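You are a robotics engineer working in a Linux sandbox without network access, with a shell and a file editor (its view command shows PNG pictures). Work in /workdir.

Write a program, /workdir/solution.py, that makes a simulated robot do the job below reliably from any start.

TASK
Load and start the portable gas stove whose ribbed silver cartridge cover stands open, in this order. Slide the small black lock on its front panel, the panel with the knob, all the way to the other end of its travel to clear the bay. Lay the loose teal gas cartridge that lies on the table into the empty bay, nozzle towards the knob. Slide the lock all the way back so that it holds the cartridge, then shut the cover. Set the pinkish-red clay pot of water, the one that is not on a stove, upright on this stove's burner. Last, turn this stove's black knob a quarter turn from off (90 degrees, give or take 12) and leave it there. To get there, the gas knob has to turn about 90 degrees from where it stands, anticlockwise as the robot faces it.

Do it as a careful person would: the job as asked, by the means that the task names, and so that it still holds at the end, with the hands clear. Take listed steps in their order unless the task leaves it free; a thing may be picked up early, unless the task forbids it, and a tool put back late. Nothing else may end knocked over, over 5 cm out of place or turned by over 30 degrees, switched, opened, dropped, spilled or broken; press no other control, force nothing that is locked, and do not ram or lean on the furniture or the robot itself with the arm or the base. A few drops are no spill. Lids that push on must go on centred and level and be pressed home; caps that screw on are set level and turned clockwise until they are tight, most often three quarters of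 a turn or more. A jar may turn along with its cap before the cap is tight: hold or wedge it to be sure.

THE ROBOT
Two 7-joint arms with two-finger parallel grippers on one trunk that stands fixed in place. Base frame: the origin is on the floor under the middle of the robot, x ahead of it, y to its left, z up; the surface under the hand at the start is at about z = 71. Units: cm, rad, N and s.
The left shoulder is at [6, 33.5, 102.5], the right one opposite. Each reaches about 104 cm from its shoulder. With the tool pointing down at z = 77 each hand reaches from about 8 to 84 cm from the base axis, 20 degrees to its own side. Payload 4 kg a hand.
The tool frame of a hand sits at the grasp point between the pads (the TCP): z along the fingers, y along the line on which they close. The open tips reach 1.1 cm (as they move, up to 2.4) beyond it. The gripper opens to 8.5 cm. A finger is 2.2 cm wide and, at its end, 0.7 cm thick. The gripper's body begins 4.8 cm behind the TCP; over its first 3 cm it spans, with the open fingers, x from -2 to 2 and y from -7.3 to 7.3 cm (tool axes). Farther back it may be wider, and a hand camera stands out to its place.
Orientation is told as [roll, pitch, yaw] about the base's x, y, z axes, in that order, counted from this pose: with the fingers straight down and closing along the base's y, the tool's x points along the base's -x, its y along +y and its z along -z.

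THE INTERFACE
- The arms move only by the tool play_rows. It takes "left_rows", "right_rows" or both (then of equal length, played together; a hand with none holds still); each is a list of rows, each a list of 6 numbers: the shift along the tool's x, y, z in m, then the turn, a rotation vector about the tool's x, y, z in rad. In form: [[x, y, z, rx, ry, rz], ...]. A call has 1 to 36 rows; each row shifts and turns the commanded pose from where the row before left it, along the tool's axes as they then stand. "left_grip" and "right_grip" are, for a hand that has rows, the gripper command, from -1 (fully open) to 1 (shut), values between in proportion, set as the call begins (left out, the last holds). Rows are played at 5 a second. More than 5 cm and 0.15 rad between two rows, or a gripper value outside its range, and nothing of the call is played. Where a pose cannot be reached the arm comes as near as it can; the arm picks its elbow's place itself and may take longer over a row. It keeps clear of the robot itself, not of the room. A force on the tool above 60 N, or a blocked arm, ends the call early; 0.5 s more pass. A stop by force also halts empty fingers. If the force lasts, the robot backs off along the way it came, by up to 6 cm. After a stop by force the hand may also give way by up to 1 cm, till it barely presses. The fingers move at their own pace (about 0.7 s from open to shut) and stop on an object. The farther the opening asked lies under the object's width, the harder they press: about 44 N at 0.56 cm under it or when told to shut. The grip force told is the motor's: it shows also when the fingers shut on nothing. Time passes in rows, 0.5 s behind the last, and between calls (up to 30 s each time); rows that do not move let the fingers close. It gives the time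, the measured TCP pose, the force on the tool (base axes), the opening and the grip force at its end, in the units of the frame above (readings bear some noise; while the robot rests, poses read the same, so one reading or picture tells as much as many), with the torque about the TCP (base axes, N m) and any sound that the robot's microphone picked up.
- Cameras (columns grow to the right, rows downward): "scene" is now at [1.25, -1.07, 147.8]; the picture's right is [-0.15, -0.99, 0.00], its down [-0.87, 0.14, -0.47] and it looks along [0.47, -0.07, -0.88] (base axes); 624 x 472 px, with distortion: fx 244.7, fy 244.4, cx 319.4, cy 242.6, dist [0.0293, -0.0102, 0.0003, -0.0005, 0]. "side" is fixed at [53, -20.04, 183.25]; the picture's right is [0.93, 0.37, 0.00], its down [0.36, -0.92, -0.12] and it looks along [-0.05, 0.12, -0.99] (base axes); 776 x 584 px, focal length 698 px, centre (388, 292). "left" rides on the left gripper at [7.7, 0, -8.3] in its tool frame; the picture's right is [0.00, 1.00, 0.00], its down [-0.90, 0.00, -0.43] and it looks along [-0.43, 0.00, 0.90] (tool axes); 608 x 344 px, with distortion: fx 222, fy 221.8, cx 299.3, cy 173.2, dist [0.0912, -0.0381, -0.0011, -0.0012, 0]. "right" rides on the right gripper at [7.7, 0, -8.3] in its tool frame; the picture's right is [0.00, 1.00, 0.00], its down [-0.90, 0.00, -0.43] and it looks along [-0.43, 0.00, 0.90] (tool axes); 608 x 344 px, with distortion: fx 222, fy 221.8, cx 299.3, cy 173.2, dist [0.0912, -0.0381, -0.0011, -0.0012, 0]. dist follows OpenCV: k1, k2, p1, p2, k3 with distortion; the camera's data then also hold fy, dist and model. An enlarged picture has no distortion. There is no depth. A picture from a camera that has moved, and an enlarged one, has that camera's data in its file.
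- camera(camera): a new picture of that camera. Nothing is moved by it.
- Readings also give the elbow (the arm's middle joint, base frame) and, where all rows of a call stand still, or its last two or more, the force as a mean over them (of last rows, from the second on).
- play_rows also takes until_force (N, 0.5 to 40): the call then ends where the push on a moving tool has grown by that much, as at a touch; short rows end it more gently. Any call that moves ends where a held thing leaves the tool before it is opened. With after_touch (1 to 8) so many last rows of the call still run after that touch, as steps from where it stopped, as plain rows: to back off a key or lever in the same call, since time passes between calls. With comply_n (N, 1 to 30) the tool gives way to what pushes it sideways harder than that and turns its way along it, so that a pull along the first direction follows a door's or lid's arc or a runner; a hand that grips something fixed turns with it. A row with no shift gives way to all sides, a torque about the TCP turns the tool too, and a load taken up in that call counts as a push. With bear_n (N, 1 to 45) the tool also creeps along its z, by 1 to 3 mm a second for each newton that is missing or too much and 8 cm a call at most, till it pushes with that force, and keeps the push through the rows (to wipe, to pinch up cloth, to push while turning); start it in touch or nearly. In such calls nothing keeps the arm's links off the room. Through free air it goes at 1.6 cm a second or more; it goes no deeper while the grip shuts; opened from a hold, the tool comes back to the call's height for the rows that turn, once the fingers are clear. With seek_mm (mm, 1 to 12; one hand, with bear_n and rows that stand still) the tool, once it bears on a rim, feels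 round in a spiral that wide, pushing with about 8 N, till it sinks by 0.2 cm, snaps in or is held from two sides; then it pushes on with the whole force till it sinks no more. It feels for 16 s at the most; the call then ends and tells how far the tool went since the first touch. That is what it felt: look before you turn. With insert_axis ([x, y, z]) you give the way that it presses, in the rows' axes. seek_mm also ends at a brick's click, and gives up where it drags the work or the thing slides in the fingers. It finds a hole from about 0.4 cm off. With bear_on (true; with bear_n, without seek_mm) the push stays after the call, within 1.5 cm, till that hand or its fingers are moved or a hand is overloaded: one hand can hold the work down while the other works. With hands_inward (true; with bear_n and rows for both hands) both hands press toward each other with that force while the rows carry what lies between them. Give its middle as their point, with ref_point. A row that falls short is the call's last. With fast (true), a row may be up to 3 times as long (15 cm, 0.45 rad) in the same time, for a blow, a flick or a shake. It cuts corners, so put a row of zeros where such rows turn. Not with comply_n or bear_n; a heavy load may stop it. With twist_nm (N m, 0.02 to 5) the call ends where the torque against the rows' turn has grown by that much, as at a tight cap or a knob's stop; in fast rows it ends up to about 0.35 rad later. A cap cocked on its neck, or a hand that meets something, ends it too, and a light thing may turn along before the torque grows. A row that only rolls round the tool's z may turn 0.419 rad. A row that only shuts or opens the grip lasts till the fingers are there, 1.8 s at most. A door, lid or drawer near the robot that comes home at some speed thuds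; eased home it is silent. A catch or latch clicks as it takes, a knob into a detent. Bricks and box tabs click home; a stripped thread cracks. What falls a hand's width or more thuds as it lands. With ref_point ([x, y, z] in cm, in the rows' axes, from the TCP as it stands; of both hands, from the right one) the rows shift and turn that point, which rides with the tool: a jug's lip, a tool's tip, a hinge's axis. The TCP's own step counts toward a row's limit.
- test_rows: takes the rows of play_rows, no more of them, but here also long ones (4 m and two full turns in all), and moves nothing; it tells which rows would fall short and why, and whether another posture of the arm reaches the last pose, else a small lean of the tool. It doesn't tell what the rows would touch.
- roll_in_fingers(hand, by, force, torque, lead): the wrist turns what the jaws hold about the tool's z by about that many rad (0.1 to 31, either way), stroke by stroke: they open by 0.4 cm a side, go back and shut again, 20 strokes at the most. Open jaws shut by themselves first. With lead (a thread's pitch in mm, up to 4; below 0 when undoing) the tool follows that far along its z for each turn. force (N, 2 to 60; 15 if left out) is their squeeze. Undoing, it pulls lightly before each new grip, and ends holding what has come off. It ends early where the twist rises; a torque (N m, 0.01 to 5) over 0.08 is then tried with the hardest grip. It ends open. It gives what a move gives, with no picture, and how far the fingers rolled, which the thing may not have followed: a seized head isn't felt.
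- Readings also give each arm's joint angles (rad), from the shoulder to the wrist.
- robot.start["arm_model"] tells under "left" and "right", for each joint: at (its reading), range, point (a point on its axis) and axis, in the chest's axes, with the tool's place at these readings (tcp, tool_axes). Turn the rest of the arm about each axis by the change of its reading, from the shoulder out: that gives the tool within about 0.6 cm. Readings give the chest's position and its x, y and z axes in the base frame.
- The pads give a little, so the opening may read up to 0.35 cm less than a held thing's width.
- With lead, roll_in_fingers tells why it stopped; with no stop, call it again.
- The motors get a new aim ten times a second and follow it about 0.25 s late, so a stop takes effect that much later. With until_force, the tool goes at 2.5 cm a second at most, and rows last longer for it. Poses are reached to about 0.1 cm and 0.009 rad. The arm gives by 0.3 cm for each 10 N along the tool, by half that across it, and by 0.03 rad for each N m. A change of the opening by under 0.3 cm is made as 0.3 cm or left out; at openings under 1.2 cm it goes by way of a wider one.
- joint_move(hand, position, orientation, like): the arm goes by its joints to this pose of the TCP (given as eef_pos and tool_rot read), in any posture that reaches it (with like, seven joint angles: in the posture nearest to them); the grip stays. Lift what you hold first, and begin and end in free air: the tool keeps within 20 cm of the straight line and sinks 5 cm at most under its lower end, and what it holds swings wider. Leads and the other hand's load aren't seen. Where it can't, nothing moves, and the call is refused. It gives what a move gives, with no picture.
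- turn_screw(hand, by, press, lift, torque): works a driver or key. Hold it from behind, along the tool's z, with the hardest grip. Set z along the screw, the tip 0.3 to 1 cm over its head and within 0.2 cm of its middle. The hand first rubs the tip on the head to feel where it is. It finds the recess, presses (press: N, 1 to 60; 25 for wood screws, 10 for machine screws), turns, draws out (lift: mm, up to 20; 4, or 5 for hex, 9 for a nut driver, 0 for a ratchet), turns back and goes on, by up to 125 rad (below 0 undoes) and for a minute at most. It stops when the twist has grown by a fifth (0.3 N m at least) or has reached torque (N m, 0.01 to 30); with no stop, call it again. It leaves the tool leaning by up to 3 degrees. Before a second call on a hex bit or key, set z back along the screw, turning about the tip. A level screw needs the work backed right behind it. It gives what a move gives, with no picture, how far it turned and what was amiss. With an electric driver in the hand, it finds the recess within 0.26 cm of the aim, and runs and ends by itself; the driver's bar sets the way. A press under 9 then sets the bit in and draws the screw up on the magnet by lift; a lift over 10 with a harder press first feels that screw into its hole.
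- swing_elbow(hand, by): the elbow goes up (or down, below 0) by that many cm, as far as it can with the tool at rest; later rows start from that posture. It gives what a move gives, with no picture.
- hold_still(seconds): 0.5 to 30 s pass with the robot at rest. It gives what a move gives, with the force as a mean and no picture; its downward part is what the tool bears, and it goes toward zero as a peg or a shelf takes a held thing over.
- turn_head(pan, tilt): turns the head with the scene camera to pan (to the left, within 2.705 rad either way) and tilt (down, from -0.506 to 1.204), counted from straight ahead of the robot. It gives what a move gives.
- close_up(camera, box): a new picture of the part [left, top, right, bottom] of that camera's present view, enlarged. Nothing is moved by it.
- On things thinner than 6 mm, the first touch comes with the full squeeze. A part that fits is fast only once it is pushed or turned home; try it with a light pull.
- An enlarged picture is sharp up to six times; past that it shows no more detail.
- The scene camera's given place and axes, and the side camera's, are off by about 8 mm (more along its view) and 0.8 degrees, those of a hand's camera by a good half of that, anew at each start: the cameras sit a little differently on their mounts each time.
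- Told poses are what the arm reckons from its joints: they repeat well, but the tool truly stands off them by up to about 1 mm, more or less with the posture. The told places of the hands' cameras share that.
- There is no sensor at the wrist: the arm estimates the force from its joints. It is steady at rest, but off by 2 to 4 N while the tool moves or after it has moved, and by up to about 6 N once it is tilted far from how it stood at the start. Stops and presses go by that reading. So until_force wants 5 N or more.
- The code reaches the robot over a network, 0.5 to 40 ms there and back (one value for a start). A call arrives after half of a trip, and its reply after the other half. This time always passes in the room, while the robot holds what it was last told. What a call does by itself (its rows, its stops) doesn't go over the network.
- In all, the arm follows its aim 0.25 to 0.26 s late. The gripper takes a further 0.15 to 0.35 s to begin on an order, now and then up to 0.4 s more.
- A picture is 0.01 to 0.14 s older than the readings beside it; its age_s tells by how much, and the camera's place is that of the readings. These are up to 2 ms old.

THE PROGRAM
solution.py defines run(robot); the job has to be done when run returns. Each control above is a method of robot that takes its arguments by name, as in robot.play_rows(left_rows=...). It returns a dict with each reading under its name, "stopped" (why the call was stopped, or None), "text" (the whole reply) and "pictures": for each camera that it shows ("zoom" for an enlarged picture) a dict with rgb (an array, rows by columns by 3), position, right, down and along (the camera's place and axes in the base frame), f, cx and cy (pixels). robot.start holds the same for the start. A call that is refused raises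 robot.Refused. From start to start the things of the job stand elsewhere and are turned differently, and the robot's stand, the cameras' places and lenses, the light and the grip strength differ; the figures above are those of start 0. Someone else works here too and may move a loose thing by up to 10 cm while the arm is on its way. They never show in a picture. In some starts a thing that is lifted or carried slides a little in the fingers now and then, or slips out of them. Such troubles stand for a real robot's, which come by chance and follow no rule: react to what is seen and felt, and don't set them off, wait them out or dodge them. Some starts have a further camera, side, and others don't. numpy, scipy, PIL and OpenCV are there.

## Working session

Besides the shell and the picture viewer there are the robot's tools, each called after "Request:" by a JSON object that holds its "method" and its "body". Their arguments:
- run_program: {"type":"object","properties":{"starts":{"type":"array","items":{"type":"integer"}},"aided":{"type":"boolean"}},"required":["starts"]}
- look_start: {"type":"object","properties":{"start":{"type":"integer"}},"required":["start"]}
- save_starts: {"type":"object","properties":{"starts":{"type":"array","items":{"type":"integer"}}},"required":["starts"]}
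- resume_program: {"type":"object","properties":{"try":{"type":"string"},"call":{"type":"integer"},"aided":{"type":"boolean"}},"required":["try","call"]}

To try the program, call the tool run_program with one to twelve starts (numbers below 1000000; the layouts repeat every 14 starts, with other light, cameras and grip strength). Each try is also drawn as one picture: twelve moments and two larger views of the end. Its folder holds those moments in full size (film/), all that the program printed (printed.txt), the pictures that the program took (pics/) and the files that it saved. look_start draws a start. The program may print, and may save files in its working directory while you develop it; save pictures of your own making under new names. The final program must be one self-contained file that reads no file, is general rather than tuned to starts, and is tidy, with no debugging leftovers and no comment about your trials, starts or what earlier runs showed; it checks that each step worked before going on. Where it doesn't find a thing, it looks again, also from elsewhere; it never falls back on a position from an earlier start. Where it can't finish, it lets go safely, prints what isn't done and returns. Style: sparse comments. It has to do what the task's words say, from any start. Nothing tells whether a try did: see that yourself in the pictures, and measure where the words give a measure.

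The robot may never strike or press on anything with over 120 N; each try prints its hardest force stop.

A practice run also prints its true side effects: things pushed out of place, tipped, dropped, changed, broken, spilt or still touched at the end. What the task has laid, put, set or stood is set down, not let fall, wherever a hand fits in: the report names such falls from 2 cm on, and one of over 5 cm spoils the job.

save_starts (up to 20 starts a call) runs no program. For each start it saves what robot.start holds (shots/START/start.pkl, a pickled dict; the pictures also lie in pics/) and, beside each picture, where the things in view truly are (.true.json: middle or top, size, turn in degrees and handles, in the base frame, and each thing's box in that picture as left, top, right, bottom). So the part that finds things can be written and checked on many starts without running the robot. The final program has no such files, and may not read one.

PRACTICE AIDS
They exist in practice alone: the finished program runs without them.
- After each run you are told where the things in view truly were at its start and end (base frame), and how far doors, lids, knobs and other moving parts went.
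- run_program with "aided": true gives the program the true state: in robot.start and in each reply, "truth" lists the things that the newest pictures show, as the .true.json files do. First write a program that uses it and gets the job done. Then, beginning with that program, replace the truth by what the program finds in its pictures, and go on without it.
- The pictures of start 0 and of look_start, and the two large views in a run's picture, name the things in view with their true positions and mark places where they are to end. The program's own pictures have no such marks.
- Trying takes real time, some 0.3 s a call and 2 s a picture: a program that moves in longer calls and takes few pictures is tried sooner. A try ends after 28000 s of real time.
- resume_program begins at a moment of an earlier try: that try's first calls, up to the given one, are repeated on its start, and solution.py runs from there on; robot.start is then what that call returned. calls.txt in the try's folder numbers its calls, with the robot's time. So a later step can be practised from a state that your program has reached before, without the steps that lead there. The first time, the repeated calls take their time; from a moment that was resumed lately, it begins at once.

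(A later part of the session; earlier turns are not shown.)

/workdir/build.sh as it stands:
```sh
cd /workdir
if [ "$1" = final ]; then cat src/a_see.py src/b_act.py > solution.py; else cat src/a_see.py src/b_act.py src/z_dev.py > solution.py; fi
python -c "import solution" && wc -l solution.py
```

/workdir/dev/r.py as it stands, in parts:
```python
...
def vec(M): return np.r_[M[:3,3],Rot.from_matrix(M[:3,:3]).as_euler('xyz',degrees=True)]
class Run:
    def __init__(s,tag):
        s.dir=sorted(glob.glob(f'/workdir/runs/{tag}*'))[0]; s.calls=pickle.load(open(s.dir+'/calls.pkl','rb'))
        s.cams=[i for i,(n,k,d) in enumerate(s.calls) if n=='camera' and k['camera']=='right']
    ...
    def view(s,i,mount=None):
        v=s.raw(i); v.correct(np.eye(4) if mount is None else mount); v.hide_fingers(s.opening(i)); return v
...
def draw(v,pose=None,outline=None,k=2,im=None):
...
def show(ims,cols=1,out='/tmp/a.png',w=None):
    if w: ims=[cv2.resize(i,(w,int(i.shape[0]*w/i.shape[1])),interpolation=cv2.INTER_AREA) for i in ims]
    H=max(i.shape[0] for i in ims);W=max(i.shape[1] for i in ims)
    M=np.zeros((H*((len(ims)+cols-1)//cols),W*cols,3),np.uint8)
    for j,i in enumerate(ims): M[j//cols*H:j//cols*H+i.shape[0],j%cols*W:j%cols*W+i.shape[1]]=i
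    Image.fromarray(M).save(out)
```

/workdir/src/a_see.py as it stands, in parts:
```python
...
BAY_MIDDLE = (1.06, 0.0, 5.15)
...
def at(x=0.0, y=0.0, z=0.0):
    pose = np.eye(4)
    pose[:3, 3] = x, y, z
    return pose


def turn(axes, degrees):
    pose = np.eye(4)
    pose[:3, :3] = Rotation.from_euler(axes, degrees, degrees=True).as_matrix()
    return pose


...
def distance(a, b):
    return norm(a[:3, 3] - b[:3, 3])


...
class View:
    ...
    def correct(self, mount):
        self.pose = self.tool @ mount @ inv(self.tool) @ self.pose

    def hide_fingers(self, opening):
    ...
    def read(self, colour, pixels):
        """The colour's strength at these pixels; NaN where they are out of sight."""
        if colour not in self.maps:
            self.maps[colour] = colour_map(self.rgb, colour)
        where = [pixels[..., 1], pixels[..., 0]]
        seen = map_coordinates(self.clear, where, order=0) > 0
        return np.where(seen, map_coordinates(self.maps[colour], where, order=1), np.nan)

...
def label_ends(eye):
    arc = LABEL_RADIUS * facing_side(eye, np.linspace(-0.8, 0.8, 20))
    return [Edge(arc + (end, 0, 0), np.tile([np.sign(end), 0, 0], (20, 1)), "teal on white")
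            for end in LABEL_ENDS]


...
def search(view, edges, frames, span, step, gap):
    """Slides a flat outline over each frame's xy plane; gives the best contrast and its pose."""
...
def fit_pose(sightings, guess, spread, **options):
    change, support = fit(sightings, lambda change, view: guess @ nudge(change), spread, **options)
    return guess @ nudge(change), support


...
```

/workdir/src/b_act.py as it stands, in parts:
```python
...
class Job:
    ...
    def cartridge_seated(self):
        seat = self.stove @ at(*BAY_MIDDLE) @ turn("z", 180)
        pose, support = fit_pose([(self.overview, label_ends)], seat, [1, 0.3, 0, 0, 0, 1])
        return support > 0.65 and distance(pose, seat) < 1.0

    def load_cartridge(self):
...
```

```bash
cd /workdir; cat runs/064_start504/pics/073_right.json; echo; grep -h -B1 "== cartridge_seated" runs/0[5-6]*/log.txt | grep -v '^--' | paste - - | awk '{print}' | cut -c1-150 | sed 's/  */ /g' | head -80
```

```text
{"position": [32.23, 4.74, 104.31], "right": [-0.0745, 0.9917, 0.1049], "down": [0.9034, 0.0226, 0.4281], "along": [0.4221, 0.1266, -0.8977], "f": 222.0, "cx": 299.3, "cy": 173.2, "fy": 221.8, "dist": [0.0912, -0.0381, -0.0011, -0.0012, 0], "model": "radial", "age_s": 0.018}
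 61.1 #51 fit_pose ([52.17 4.10 76.14 | 0.0 0.0 -175.4] 0.05)	 61.1 #51 == cartridge_seated False
 97.2 #76 fit_pose ([51.13 4.42 76.14 | 0.0 0.0 -175.1] 0.93)	 97.2 #76 == cartridge_seated True
 63.8 #52 fit_pose ([51.37 3.95 76.23 | 0.0 0.0 -175.6] 0.03)	 63.8 #52 == cartridge_seated False
 90.8 #71 fit_pose ([51.31 3.96 76.23 | 0.0 0.0 -175.6] 0.00)	 90.8 #71 == cartridge_seated False
120.3 #91 fit_pose ([51.74 3.93 76.23 | 0.0 0.0 -175.6] 0.05)	120.3 #91 == cartridge_seated False
157.2 #116 fit_pose ([51.65 4.30 76.23 | 0.0 0.0 -176.5] 0.80)	157.2 #116 == cartridge_seated True
 76.4 #59 fit_pose ([46.21 8.71 76.27 | 0.0 0.0 -175.6] 0.82)	 76.4 #59 == cartridge_seated True
 74.6 #59 fit_pose ([46.03 9.46 76.25 | 0.0 0.0 -176.0] 0.93)	 74.6 #59 == cartridge_seated True
 75.2 #59 fit_pose ([50.79 4.50 76.15 | 0.0 0.0 -175.7] 0.95)	 75.2 #59 == cartridge_seated True
 75.1 #59 fit_pose ([50.84 -0.50 76.23 | 0.0 0.0 -175.9] 0.85)	 75.1 #59 == cartridge_seated True
 74.4 #59 fit_pose ([51.13 8.78 76.15 | 0.0 0.0 -175.4] 0.88)	 74.4 #59 == cartridge_seated True
 73.2 #59 fit_pose ([50.83 3.94 76.22 | 0.0 0.0 -175.4] 0.95)	 73.2 #59 == cartridge_seated True
 63.6 #52 fit_pose ([51.91 4.17 76.18 | 0.0 0.0 -175.2] 0.05)	 63.6 #52 == cartridge_seated False
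 92.1 #71 fit_pose ([51.23 4.22 76.18 | 0.0 0.0 -175.1] 0.00)	 92.1 #71 == cartridge_seated False
141.3 #105 fit_pose ([51.52 4.19 76.18 | 0.0 0.0 -175.2] 0.05)	141.3 #105 == cartridge_seated False
 77.6 #61 fit_pose ([55.97 4.12 76.35 | 0.0 0.0 -173.7] 0.95)	 77.6 #61 == cartridge_seated True
 77.3 #60 fit_pose ([51.54 3.84 76.26 | 0.0 0.0 -174.4] 0.75)	 77.3 #60 == cartridge_seated True
 62.4 #52 fit_pose ([51.75 4.16 76.12 | 0.0 0.0 -175.3] 0.05)	 62.4 #52 == cartridge_seated False
 99.6 #79 fit_pose ([51.17 3.81 76.12 | 0.0 0.0 -175.6] 0.95)	 99.6 #79 == cartridge_seated True
 76.8 #61 fit_pose ([46.18 8.71 76.23 | 0.0 0.0 -176.0] 0.93)	 76.8 #61 == cartridge_seated True
 88.0 #43 fit_pose ([46.07 9.52 76.20 | 0.0 0.0 -175.6] 0.90)	 88.0 #43 == cartridge_seated True
 88.7 #44 fit_pose ([47.11 8.94 76.24 | 0.0 0.0 -176.0] 0.05)	 88.7 #44 == cartridge_seated False
117.8 #63 fit_pose ([47.15 9.26 76.24 | 0.0 0.0 -175.7] 0.05)	117.8 #63 == cartridge_seated False
142.4 #83 fit_pose ([46.11 8.93 76.24 | 0.0 0.0 -175.7] 0.35)	142.4 #83 == cartridge_seated False
180.3 #107 fit_pose ([47.32 9.32 76.24 | 0.0 0.0 -175.6] 0.10)	180.3 #107 == cartridge_seated False
215.5 #137 fit_pose ([47.69 8.71 76.24 | 0.0 0.0 -176.4] 0.05)	215.5 #137 == cartridge_seated False
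230.2 #153 fit_pose ([46.95 8.88 76.24 | 0.0 0.0 -176.2] 0.10)	230.2 #153 == cartridge_seated False
277.9 #184 fit_pose ([46.46 8.71 76.24 | 0.0 0.0 -176.3] 0.03)	277.9 #184 == cartridge_seated False
303.3 #204 fit_pose ([46.83 8.62 76.24 | 0.0 0.0 -176.5] 0.07)	303.3 #204 == cartridge_seated False
100.2 #23 fit_pose ([46.23 8.71 76.19 | 0.0 0.0 -175.8] 0.90)	100.2 #23 == cartridge_seated True
 75.2 #60 fit_pose ([51.20 4.25 76.22 | 0.0 0.0 -175.9] 0.97)	 75.2 #60 == cartridge_seated True
 75.8 #60 fit_pose ([46.23 -0.94 76.23 | 0.0 0.0 -175.5] 0.95)	 75.8 #60 == cartridge_seated True
 76.2 #60 fit_pose ([51.69 4.81 76.16 | 0.0 0.0 -175.8] 0.95)	 76.2 #60 == cartridge_seated True
 76.7 #61 fit_pose ([55.97 4.54 76.18 | 0.0 0.0 -175.5] 0.95)	 76.7 #61 == cartridge_seated True
 76.0 #60 fit_pose ([51.31 4.15 76.23 | 0.0 0.0 -176.0] 0.95)	 76.0 #60 == cartridge_seated True
 76.3 #60 fit_pose ([51.15 4.16 76.05 | 0.0 0.0 -176.3] 0.93)	 76.3 #60 == cartridge_seated True
 58.1 #49 fit_pose ([56.28 4.02 76.17 | 0.0 0.0 -175.7] 0.00)	 58.1 #49 == cartridge_seated False
109.8 #71 fit_pose ([56.28 4.02 76.17 | 0.0 0.0 -175.7] 0.00)	109.8 #71 == cartridge_seated False
137.1 #91 fit_pose ([56.28 4.02 76.17 | 0.0 0.0 -175.7] 0.00)	137.1 #91 == cartridge_seated False
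173.4 #118 fit_pose ([56.49 3.69 76.17 | 0.0 0.0 -176.2] 0.85)	173.4 #118 == cartridge_seated True
 75.3 #60 fit_pose ([51.10 4.54 76.16 | 0.0 0.0 -175.8] 0.97)	 75.3 #60 == cartridge_seated True
 77.0 #60 fit_pose ([46.41 9.43 76.22 | 0.0 0.0 -176.1] 0.90)	 77.0 #60 == cartridge_seated True
 80.9 #68 fit_pose ([46.38 4.42 76.22 | 0.0 0.0 -176.7] 0.97)	 80.9 #68 == cartridge_seated True
 63.5 #52 fit_pose ([46.14 9.25 76.14 | 0.0 0.0 -175.5] 0.00)	 63.5 #52 == cartridge_seated False
100.3 #78 fit_pose ([46.09 9.41 76.14 | 0.0 0.0 -176.3] 0.90)	100.3 #78 == cartridge_seated True
 76.3 #60 fit_pose ([51.43 4.00 76.27 | 0.0 0.0 -175.8] 0.95)	 76.3 #60 == cartridge_seated True
 62.6 #52 fit_pose ([51.81 4.18 76.20 | 0.0 0.0 -175.2] 0.05)	 62.6 #52 == cartridge_seated False
 98.9 #78 fit_pose ([51.34 4.57 76.20 | 0.0 0.0 -175.7] 0.93)	 98.9 #78 == cartridge_seated True
 76.7 #60 fit_pose ([51.32 4.63 76.16 | 0.0 0.0 -176.2] 0.95)	 76.7 #60 == cartridge_seated True
 77.9 #62 fit_pose ([56.76 4.38 76.13 | 0.0 0.0 -176.1] 0.90)	 77.9 #62 == cartridge_seated True
 76.5 #60 fit_pose ([46.42 8.95 76.13 | 0.0 0.0 -176.1] 0.88)	 76.5 #60 == cartridge_seated True
 62.4 #51 fit_pose ([51.51 4.11 76.18 | 0.0 0.0 -175.5] 0.03)	 62.4 #51 == cartridge_seated False
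 98.6 #77 fit_pose ([51.27 4.64 76.18 | 0.0 0.0 -175.6] 0.97)	 98.6 #77 == cartridge_seated True
 76.7 #61 fit_pose ([55.85 4.51 76.12 | 0.0 0.0 -175.8] 0.95)	 76.7 #61 == cartridge_seated True
 75.7 #60 fit_pose ([51.31 4.24 76.29 | 0.0 0.0 -176.2] 0.97)	 75.7 #60 == cartridge_seated True
 74.6 #60 fit_pose ([51.44 4.24 76.04 | 0.0 0.0 -173.9] 0.80)	 74.6 #60 == cartridge_seated True
 67.3 #52 fit_pose ([56.89 4.28 76.24 | 0.0 0.0 -175.5] 0.07)	 67.3 #52 == cartridge_seated False
105.2 #79 fit_pose ([56.10 3.89 76.24 | 0.0 0.0 -175.4] 0.93)	105.2 #79 == cartridge_seated True
 77.5 #60 fit_pose ([51.68 4.34 76.13 | 0.0 0.0 -175.6] 0.95)	 77.5 #60 == cartridge_seated True
 76.6 #60 fit_pose ([46.18 9.30 76.13 | 0.0 0.0 -175.7] 0.95)	 76.6 #60 == cartridge_seated True
 78.0 #60 fit_pose ([45.85 3.84 76.25 | 0.0 0.0 -175.6] 0.95)	 78.0 #60 == cartridge_seated True
 76.6 #60 fit_pose ([46.41 8.71 76.10 | 0.0 0.0 -175.9] 0.90)	 76.6 #60 == cartridge_seated True
 74.7 #60 fit_pose ([51.07 4.55 76.18 | 0.0 0.0 -176.0] 0.95)	 74.7 #60 == cartridge_seated True
 74.9 #60 fit_pose ([51.83 -1.00 76.18 | 0.0 0.0 -174.9] 0.90)	 74.9 #60 == cartridge_seated True
 75.1 #60 fit_pose ([51.34 9.31 76.31 | 0.0 0.0 -176.1] 0.95)	 75.1 #60 == cartridge_seated True
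 79.9 #60 fit_pose ([46.39 9.52 76.26 | 0.0 0.0 -176.5] 0.93)	 79.9 #60 == cartridge_seated True
 80.0 #61 fit_pose ([56.11 4.50 76.28 | 0.0 0.0 -176.0] 0.95)	 80.0 #61 == cartridge_seated True
 79.0 #60 fit_pose ([51.36 4.09 76.24 | 0.0 0.0 -176.8] 0.93)	 79.0 #60 == cartridge_seated True
 81.6 #61 fit_pose ([56.20 4.58 76.20 | 0.0 0.0 -175.8] 0.95)	 81.6 #61 == cartridge_seated True
 80.5 #60 fit_pose ([45.92 9.22 76.20 | 0.0 0.0 -175.7] 0.93)	 80.5 #60 == cartridge_seated True
 79.8 #60 fit_pose ([46.25 9.43 76.11 | 0.0 0.0 -176.2] 0.93)	 79.8 #60 == cartridge_seated True
 77.9 #60 fit_pose ([51.66 4.56 76.15 | 0.0 0.0 -176.1] 0.95)	 77.9 #60 == cartridge_seated True
 63.6 #50 fit_pose ([51.30 -0.91 76.20 | 0.0 0.0 -175.4] 0.00)	 63.6 #50 == cartridge_seated False
103.0 #76 fit_pose ([51.86 -0.59 76.20 | 0.0 0.0 -175.1] 0.85)	103.0 #76 == cartridge_seated True
 79.3 #60 fit_pose ([51.33 4.58 76.18 | 0.0 0.0 -176.0] 0.97)	 79.3 #60 == cartridge_seated True
 80.7 #61 fit_pose ([56.54 3.70 76.22 | 0.0 0.0 -175.9] 0.95)	 80.7 #61 == cartridge_seated True
 79.0 #60 fit_pose ([51.31 4.59 76.04 | 0.0 0.0 -175.8] 0.93)	 79.0 #60 == cartridge_seated True
 81.8 #61 fit_pose ([56.23 4.32 76.20 | 0.0 0.0 -176.0] 0.95)	 81.8 #61 == cartridge_seated True
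 67.9 #52 fit_pose ([52.03 4.18 76.14 | 0.0 0.0 -175.3] 0.05)	 67.9 #52 == cartridge_seated False
105.8 #78 fit_pose ([51.08 4.58 76.14 | 0.0 0.0 -175.5] 0.93)	105.8 #78 == cartridge_seated True
```

```bash
cd /workdir; grep -n -E "mount|measure_stove|cartridge_seated|fit_stove" runs/065_start504/log.txt | cut -c1-220; sed -n 50,75p runs/064_start504/calls.txt | tr '\n' ';'
```

```text
8: 11.7 #8 mount_by_pads ([-0.34 0.24 0.25 | 0.0 0.0 -0.0] 1.00)
19: 22.6 #19 fit_stove_and_mount ([50.13 4.06 71.07 | 0.0 0.0 4.5] [0.00 -0.00 0.00 | -0.0 0.1 0.1] 1.00)
24: 26.0 #23 == measure_stove True
129: 78.7 #60 == cartridge_seated True
50 63.2 s camera;51 65.2 s play_rows;52 65.2 s camera;53 67.2 s play_rows;54 70.5 s play_rows;55 71.7 s play_rows;56 73.9 s play_rows;57 76.0 s play_rows;58 76.0 s test_rows;59 78.0 s play_rows;60 78.0 s camera;61 78.7 s test_rows;62 80.2 s play_rows;63 80.2 s camera;64 83.5 s test_rows;65 83.5 s test_rows;66 85.0 s play_rows;67 86.3 s play_rows;68 86.3 s camera;69 87.7 s play_rows;70 87.7 s test_rows;71 89.7 s play_rows;72 89.7 s camera;73 89.8 s test_rows;74 92.3 s play_rows;75 94.0 s play_rows;
```

```bash
cd /workdir; cat > /tmp/s.py <<'E'
exec(open('/workdir/dev/r.py').read())
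def load(d,n,mount):
    j=json.load(open(f'{d}/pics/{n}_right.json')); j['rgb']=np.array(Image.open(f'{d}/pics/{n}_right.png').convert('RGB'))
    v=View(j); cam=np.eye(4); cam[:3,:3]=np.column_stack([[0,1,0],[-.9026,0,-.4305],[-.4305,0,.9026]]); cam[:3,3]=7.7,0,-8.3
    v.tool=v.pose@inv(cam); v.correct(mount); v.hide_fingers(8.52); return v
mount=at(-.34,.24,.25)@turn('xyz',[0,.1,.1])
stove=at(50.13,4.06,71.07)@turn('z',4.5)
ims=[]
for n in ('073','087'):
    v=load('runs/064_start504',n,mount)
    seat = stove @ at(*BAY_MIDDLE) @ turn("z", 180)
    pose, support = fit_pose([(v, label_ends)], seat, [1, 0.3, 0, 0, 0, 1])
    print(n,vec(pose),support,distance(pose,seat),vec(inv(seat)@pose))
    ims.append(draw(v,pose,label_ends,k=3)[300:900,550:1150])
show(ims,2)
E
python /tmp/s.py
```

```text
073 [  51.73    4.45   76.22    0.      0.   -176.67] 0.65 0.6264219482222118 [-0.57 -0.26  0.    0.    0.   -1.17]
087 [  51.72    4.45   76.22    0.      0.   -176.73] 0.65 0.609414750378388 [-0.55 -0.26  0.    0.    0.   -1.23]
```

View /tmp/a.png

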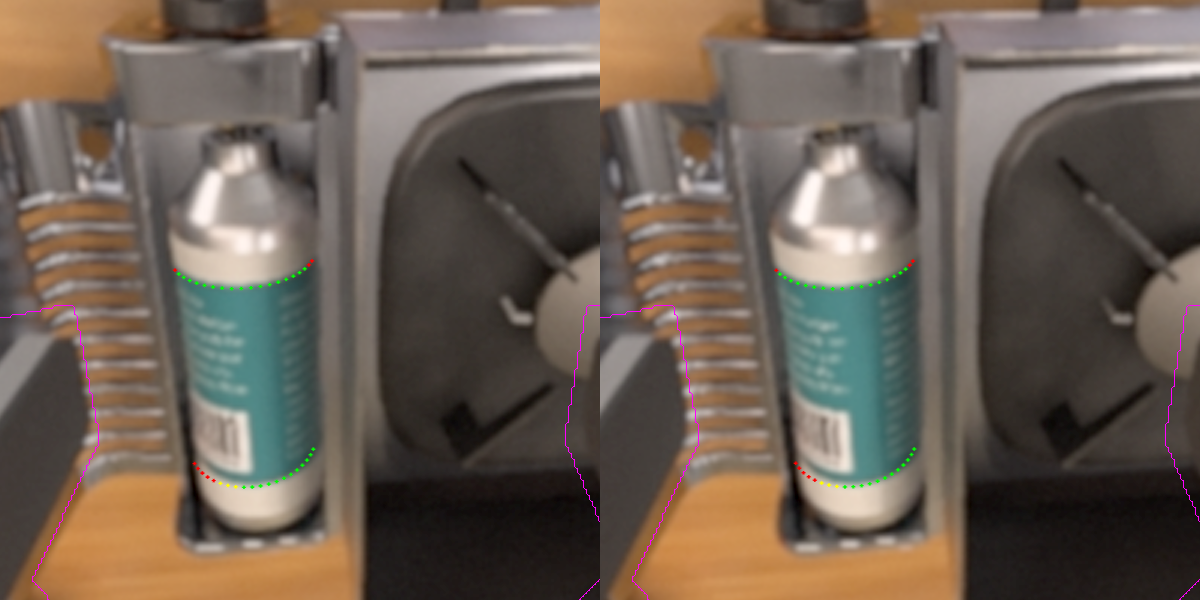

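```bash
cd /workdir; cat > /tmp/s2.py <<'E'
exec(open('/workdir/dev/r.py').read())
import re,os
def P(s):
    a=[float(x) for x in s.replace('|','').split()]; return at(*a[:3])@turn('xyz',a[3:])
def ends(v,stove):
    seat = stove @ at(*BAY_MIDDLE) @ turn("z", 180)
    p0,s0=fit_pose([(v, label_ends)], seat, [1, 0.3, 0, 0, 0, 1])
    sight=[(v,lambda eye,k=k:label_ends(eye)[k:k+1]) for k in (0,1)]
    p1,s1=fit_pose(sight, seat, [1, 0.3, 0, 0, 0, 1])
    return s0,s1,distance(p1,seat)
out=[]
for d in sorted(glob.glob('/workdir/runs/0[4-6]*')):
    if not os.path.exists(d+'/calls.pkl') or not os.path.exists(d+'/log.txt'): continue
    L=open(d+'/log.txt').read().split('\n')
    mount=stove=None
    try: R=Run(os.path.basename(d))
    except Exception as e: continue
    for l in L:
        m=re.search(r'mount_by_pads \(\[(.*?)\]',l)
        if m: mount=P(m[1])
        m=re.search(r'fit_stove_and_mount \(\[(.*?)\] \[(.*?)\]',l)
        if m and mount is not None: stove=P(m[1]); mount=P(m[2])@mount
        m=re.search(r'#(\d+) == cartridge_seated (\w+)',l)
        if m and stove is not None:
            i=max(c for c in R.cams if c<=int(m[1]))
            out.append((m[2],*ends(R.view(i,mount),stove),os.path.basename(d),i))
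def load(d,n,mount):
    j=json.load(open(f'{d}/pics/{n}_right.json')); j['rgb']=np.array(Image.open(f'{d}/pics/{n}_right.png').convert('RGB'))
    v=View(j); cam=np.eye(4); cam[:3,:3]=np.column_stack([[0,1,0],[-.9026,0,-.4305],[-.4305,0,.9026]]); cam[:3,3]=7.7,0,-8.3
    v.tool=v.pose@inv(cam); v.correct(mount); v.hide_fingers(8.52); return v
print('504',ends(load('runs/064_start504','073',at(-.34,.24,.25)@turn('xyz',[0,.1,.1])),at(50.13,4.06,71.07)@turn('z',4.5)))
T=sorted([o for o in out if o[0]=='True'],key=lambda o:o[2]); F=sorted([o for o in out if o[0]!='True'],key=lambda o:-o[1])
print(len(T),len(F))
for o in T[:8]+F[:8]: print(o[0],np.round(o[1:4],2),o[4:])
print('max dist',max(o[3] for o in T), np.percentile([o[3] for o in T],[50,90,99]))
E
python /tmp/s2.py
```

```text
504 (np.float64(0.65), np.float64(0.45), np.float64(0.6264219482222118))
72 48
True [0.65 0.45 0.14] ('065_start504', 60)
True [0.78 0.6  0.39] ('043_start208', 98)
True [0.82 0.7  0.51] ('050_start207', 116)
True [0.8  0.7  0.27] ('051_start207', 60)
True [0.8  0.7  0.31] ('058_start404', 60)
True [0.8 0.7 0.3] ('063_start411', 60)
True [0.85 0.75 0.66] ('062_start411', 76)
True [0.85 0.8  0.41] ('043_start209', 60)
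False [0.38 0.2  0.13] ('054_start211', 83)
False [0.32 0.1  2.07] ('042_start7', 128)
False [0.1  0.   0.33] ('041_start7', 180)
False [0.1  0.   1.17] ('054_start211', 107)
False [0.1  0.   0.72] ('054_start211', 153)
False [0.1  0.   0.62] ('058_start405', 52)
False [0.08 0.   0.8 ] ('042_start7', 67)
False [0.08 0.   1.  ] ('042_start7', 152)
max dist 0.6745142150698872 [0.36 0.53 0.66]
```

```bash
cd /workdir; python - <<'E'
s=open('src/b_act.py').read()
old='''        pose, support = fit_pose([(self.overview, label_ends)], seat, [1, 0.3, 0, 0, 0, 1])
        return support > 0.65 and distance(pose, seat) < 1.0
'''
new='''        sightings = [(self.overview, lambda eye, end=end: [label_ends(eye)[end]]) for end in (0, 1)]
        pose, support = fit_pose(sightings, seat, [1, 0.3, 0, 0, 0, 1])
        return support > 0.3 and distance(pose, seat) < 1.0
'''
assert old in s
open('src/b_act.py','w').write(s.replace(old,new))
E
sh build.sh; cat dev/pair.sh
```

```text
1341 solution.py
# pair.sh RUNPREFIX : the two-handed carry in each try
for d in /workdir/runs/$1*; do
python - $d <<'P'
import sys,re,pickle,numpy as np
d=sys.argv[1]; L=open(d+'/log.txt').read(); c=pickle.load(open(d+'/calls.pkl','rb'))
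F=max(r.get('right_grip_force',0) or 0 for n,k,r in c)
n=lambda p:len(re.findall(p,L))
two=[r for m,k,r in c if m=='play_rows' and 'left_rows' in k and 'right_rows' in k]
inner=max([np.linalg.norm((np.array(r['left_contact_force'])-r['right_contact_force'])[:2])/2 for r in two]+[0])
w=[(r['right_gripper_width'],r['left_gripper_width']) for r in two if r['right_gripper_width']<3.5]
last=[r for m,k,r in c if m=='play_rows' and 'left_rows' in k and 'right_rows' in k and 'until_force' in k]
print(d.split('/')[-1],'F%.0f'%F,'cart',n('== find_cartridge'),'shift',n('== shift_c'),'open',n('== open_cover'),'left',n('left the tool'),'tow',n('== tow_pot'),'take',n('== take_pot'),'carry',n('== carry_pot'),'lock',n('lock_place'),'knob',n('== twist_knob'),'inner %.0f'%inner,'w',np.min(w or [0]),np.max(w or [0]),'down',[(r['right_eef_pos'][2],r['left_eef_pos'][2],bool(r['stopped'])) for r in last],'sup',min([float(x) for x in re.findall(r'\] (\d\.\d+)\)\n.*pot_still_there True',L)]+[1]),'joint',n('joint_move'),'short',n('would fall short'),open(d+'/printed.txt').read().strip().split('\n')[-1][:70])
P
done
```

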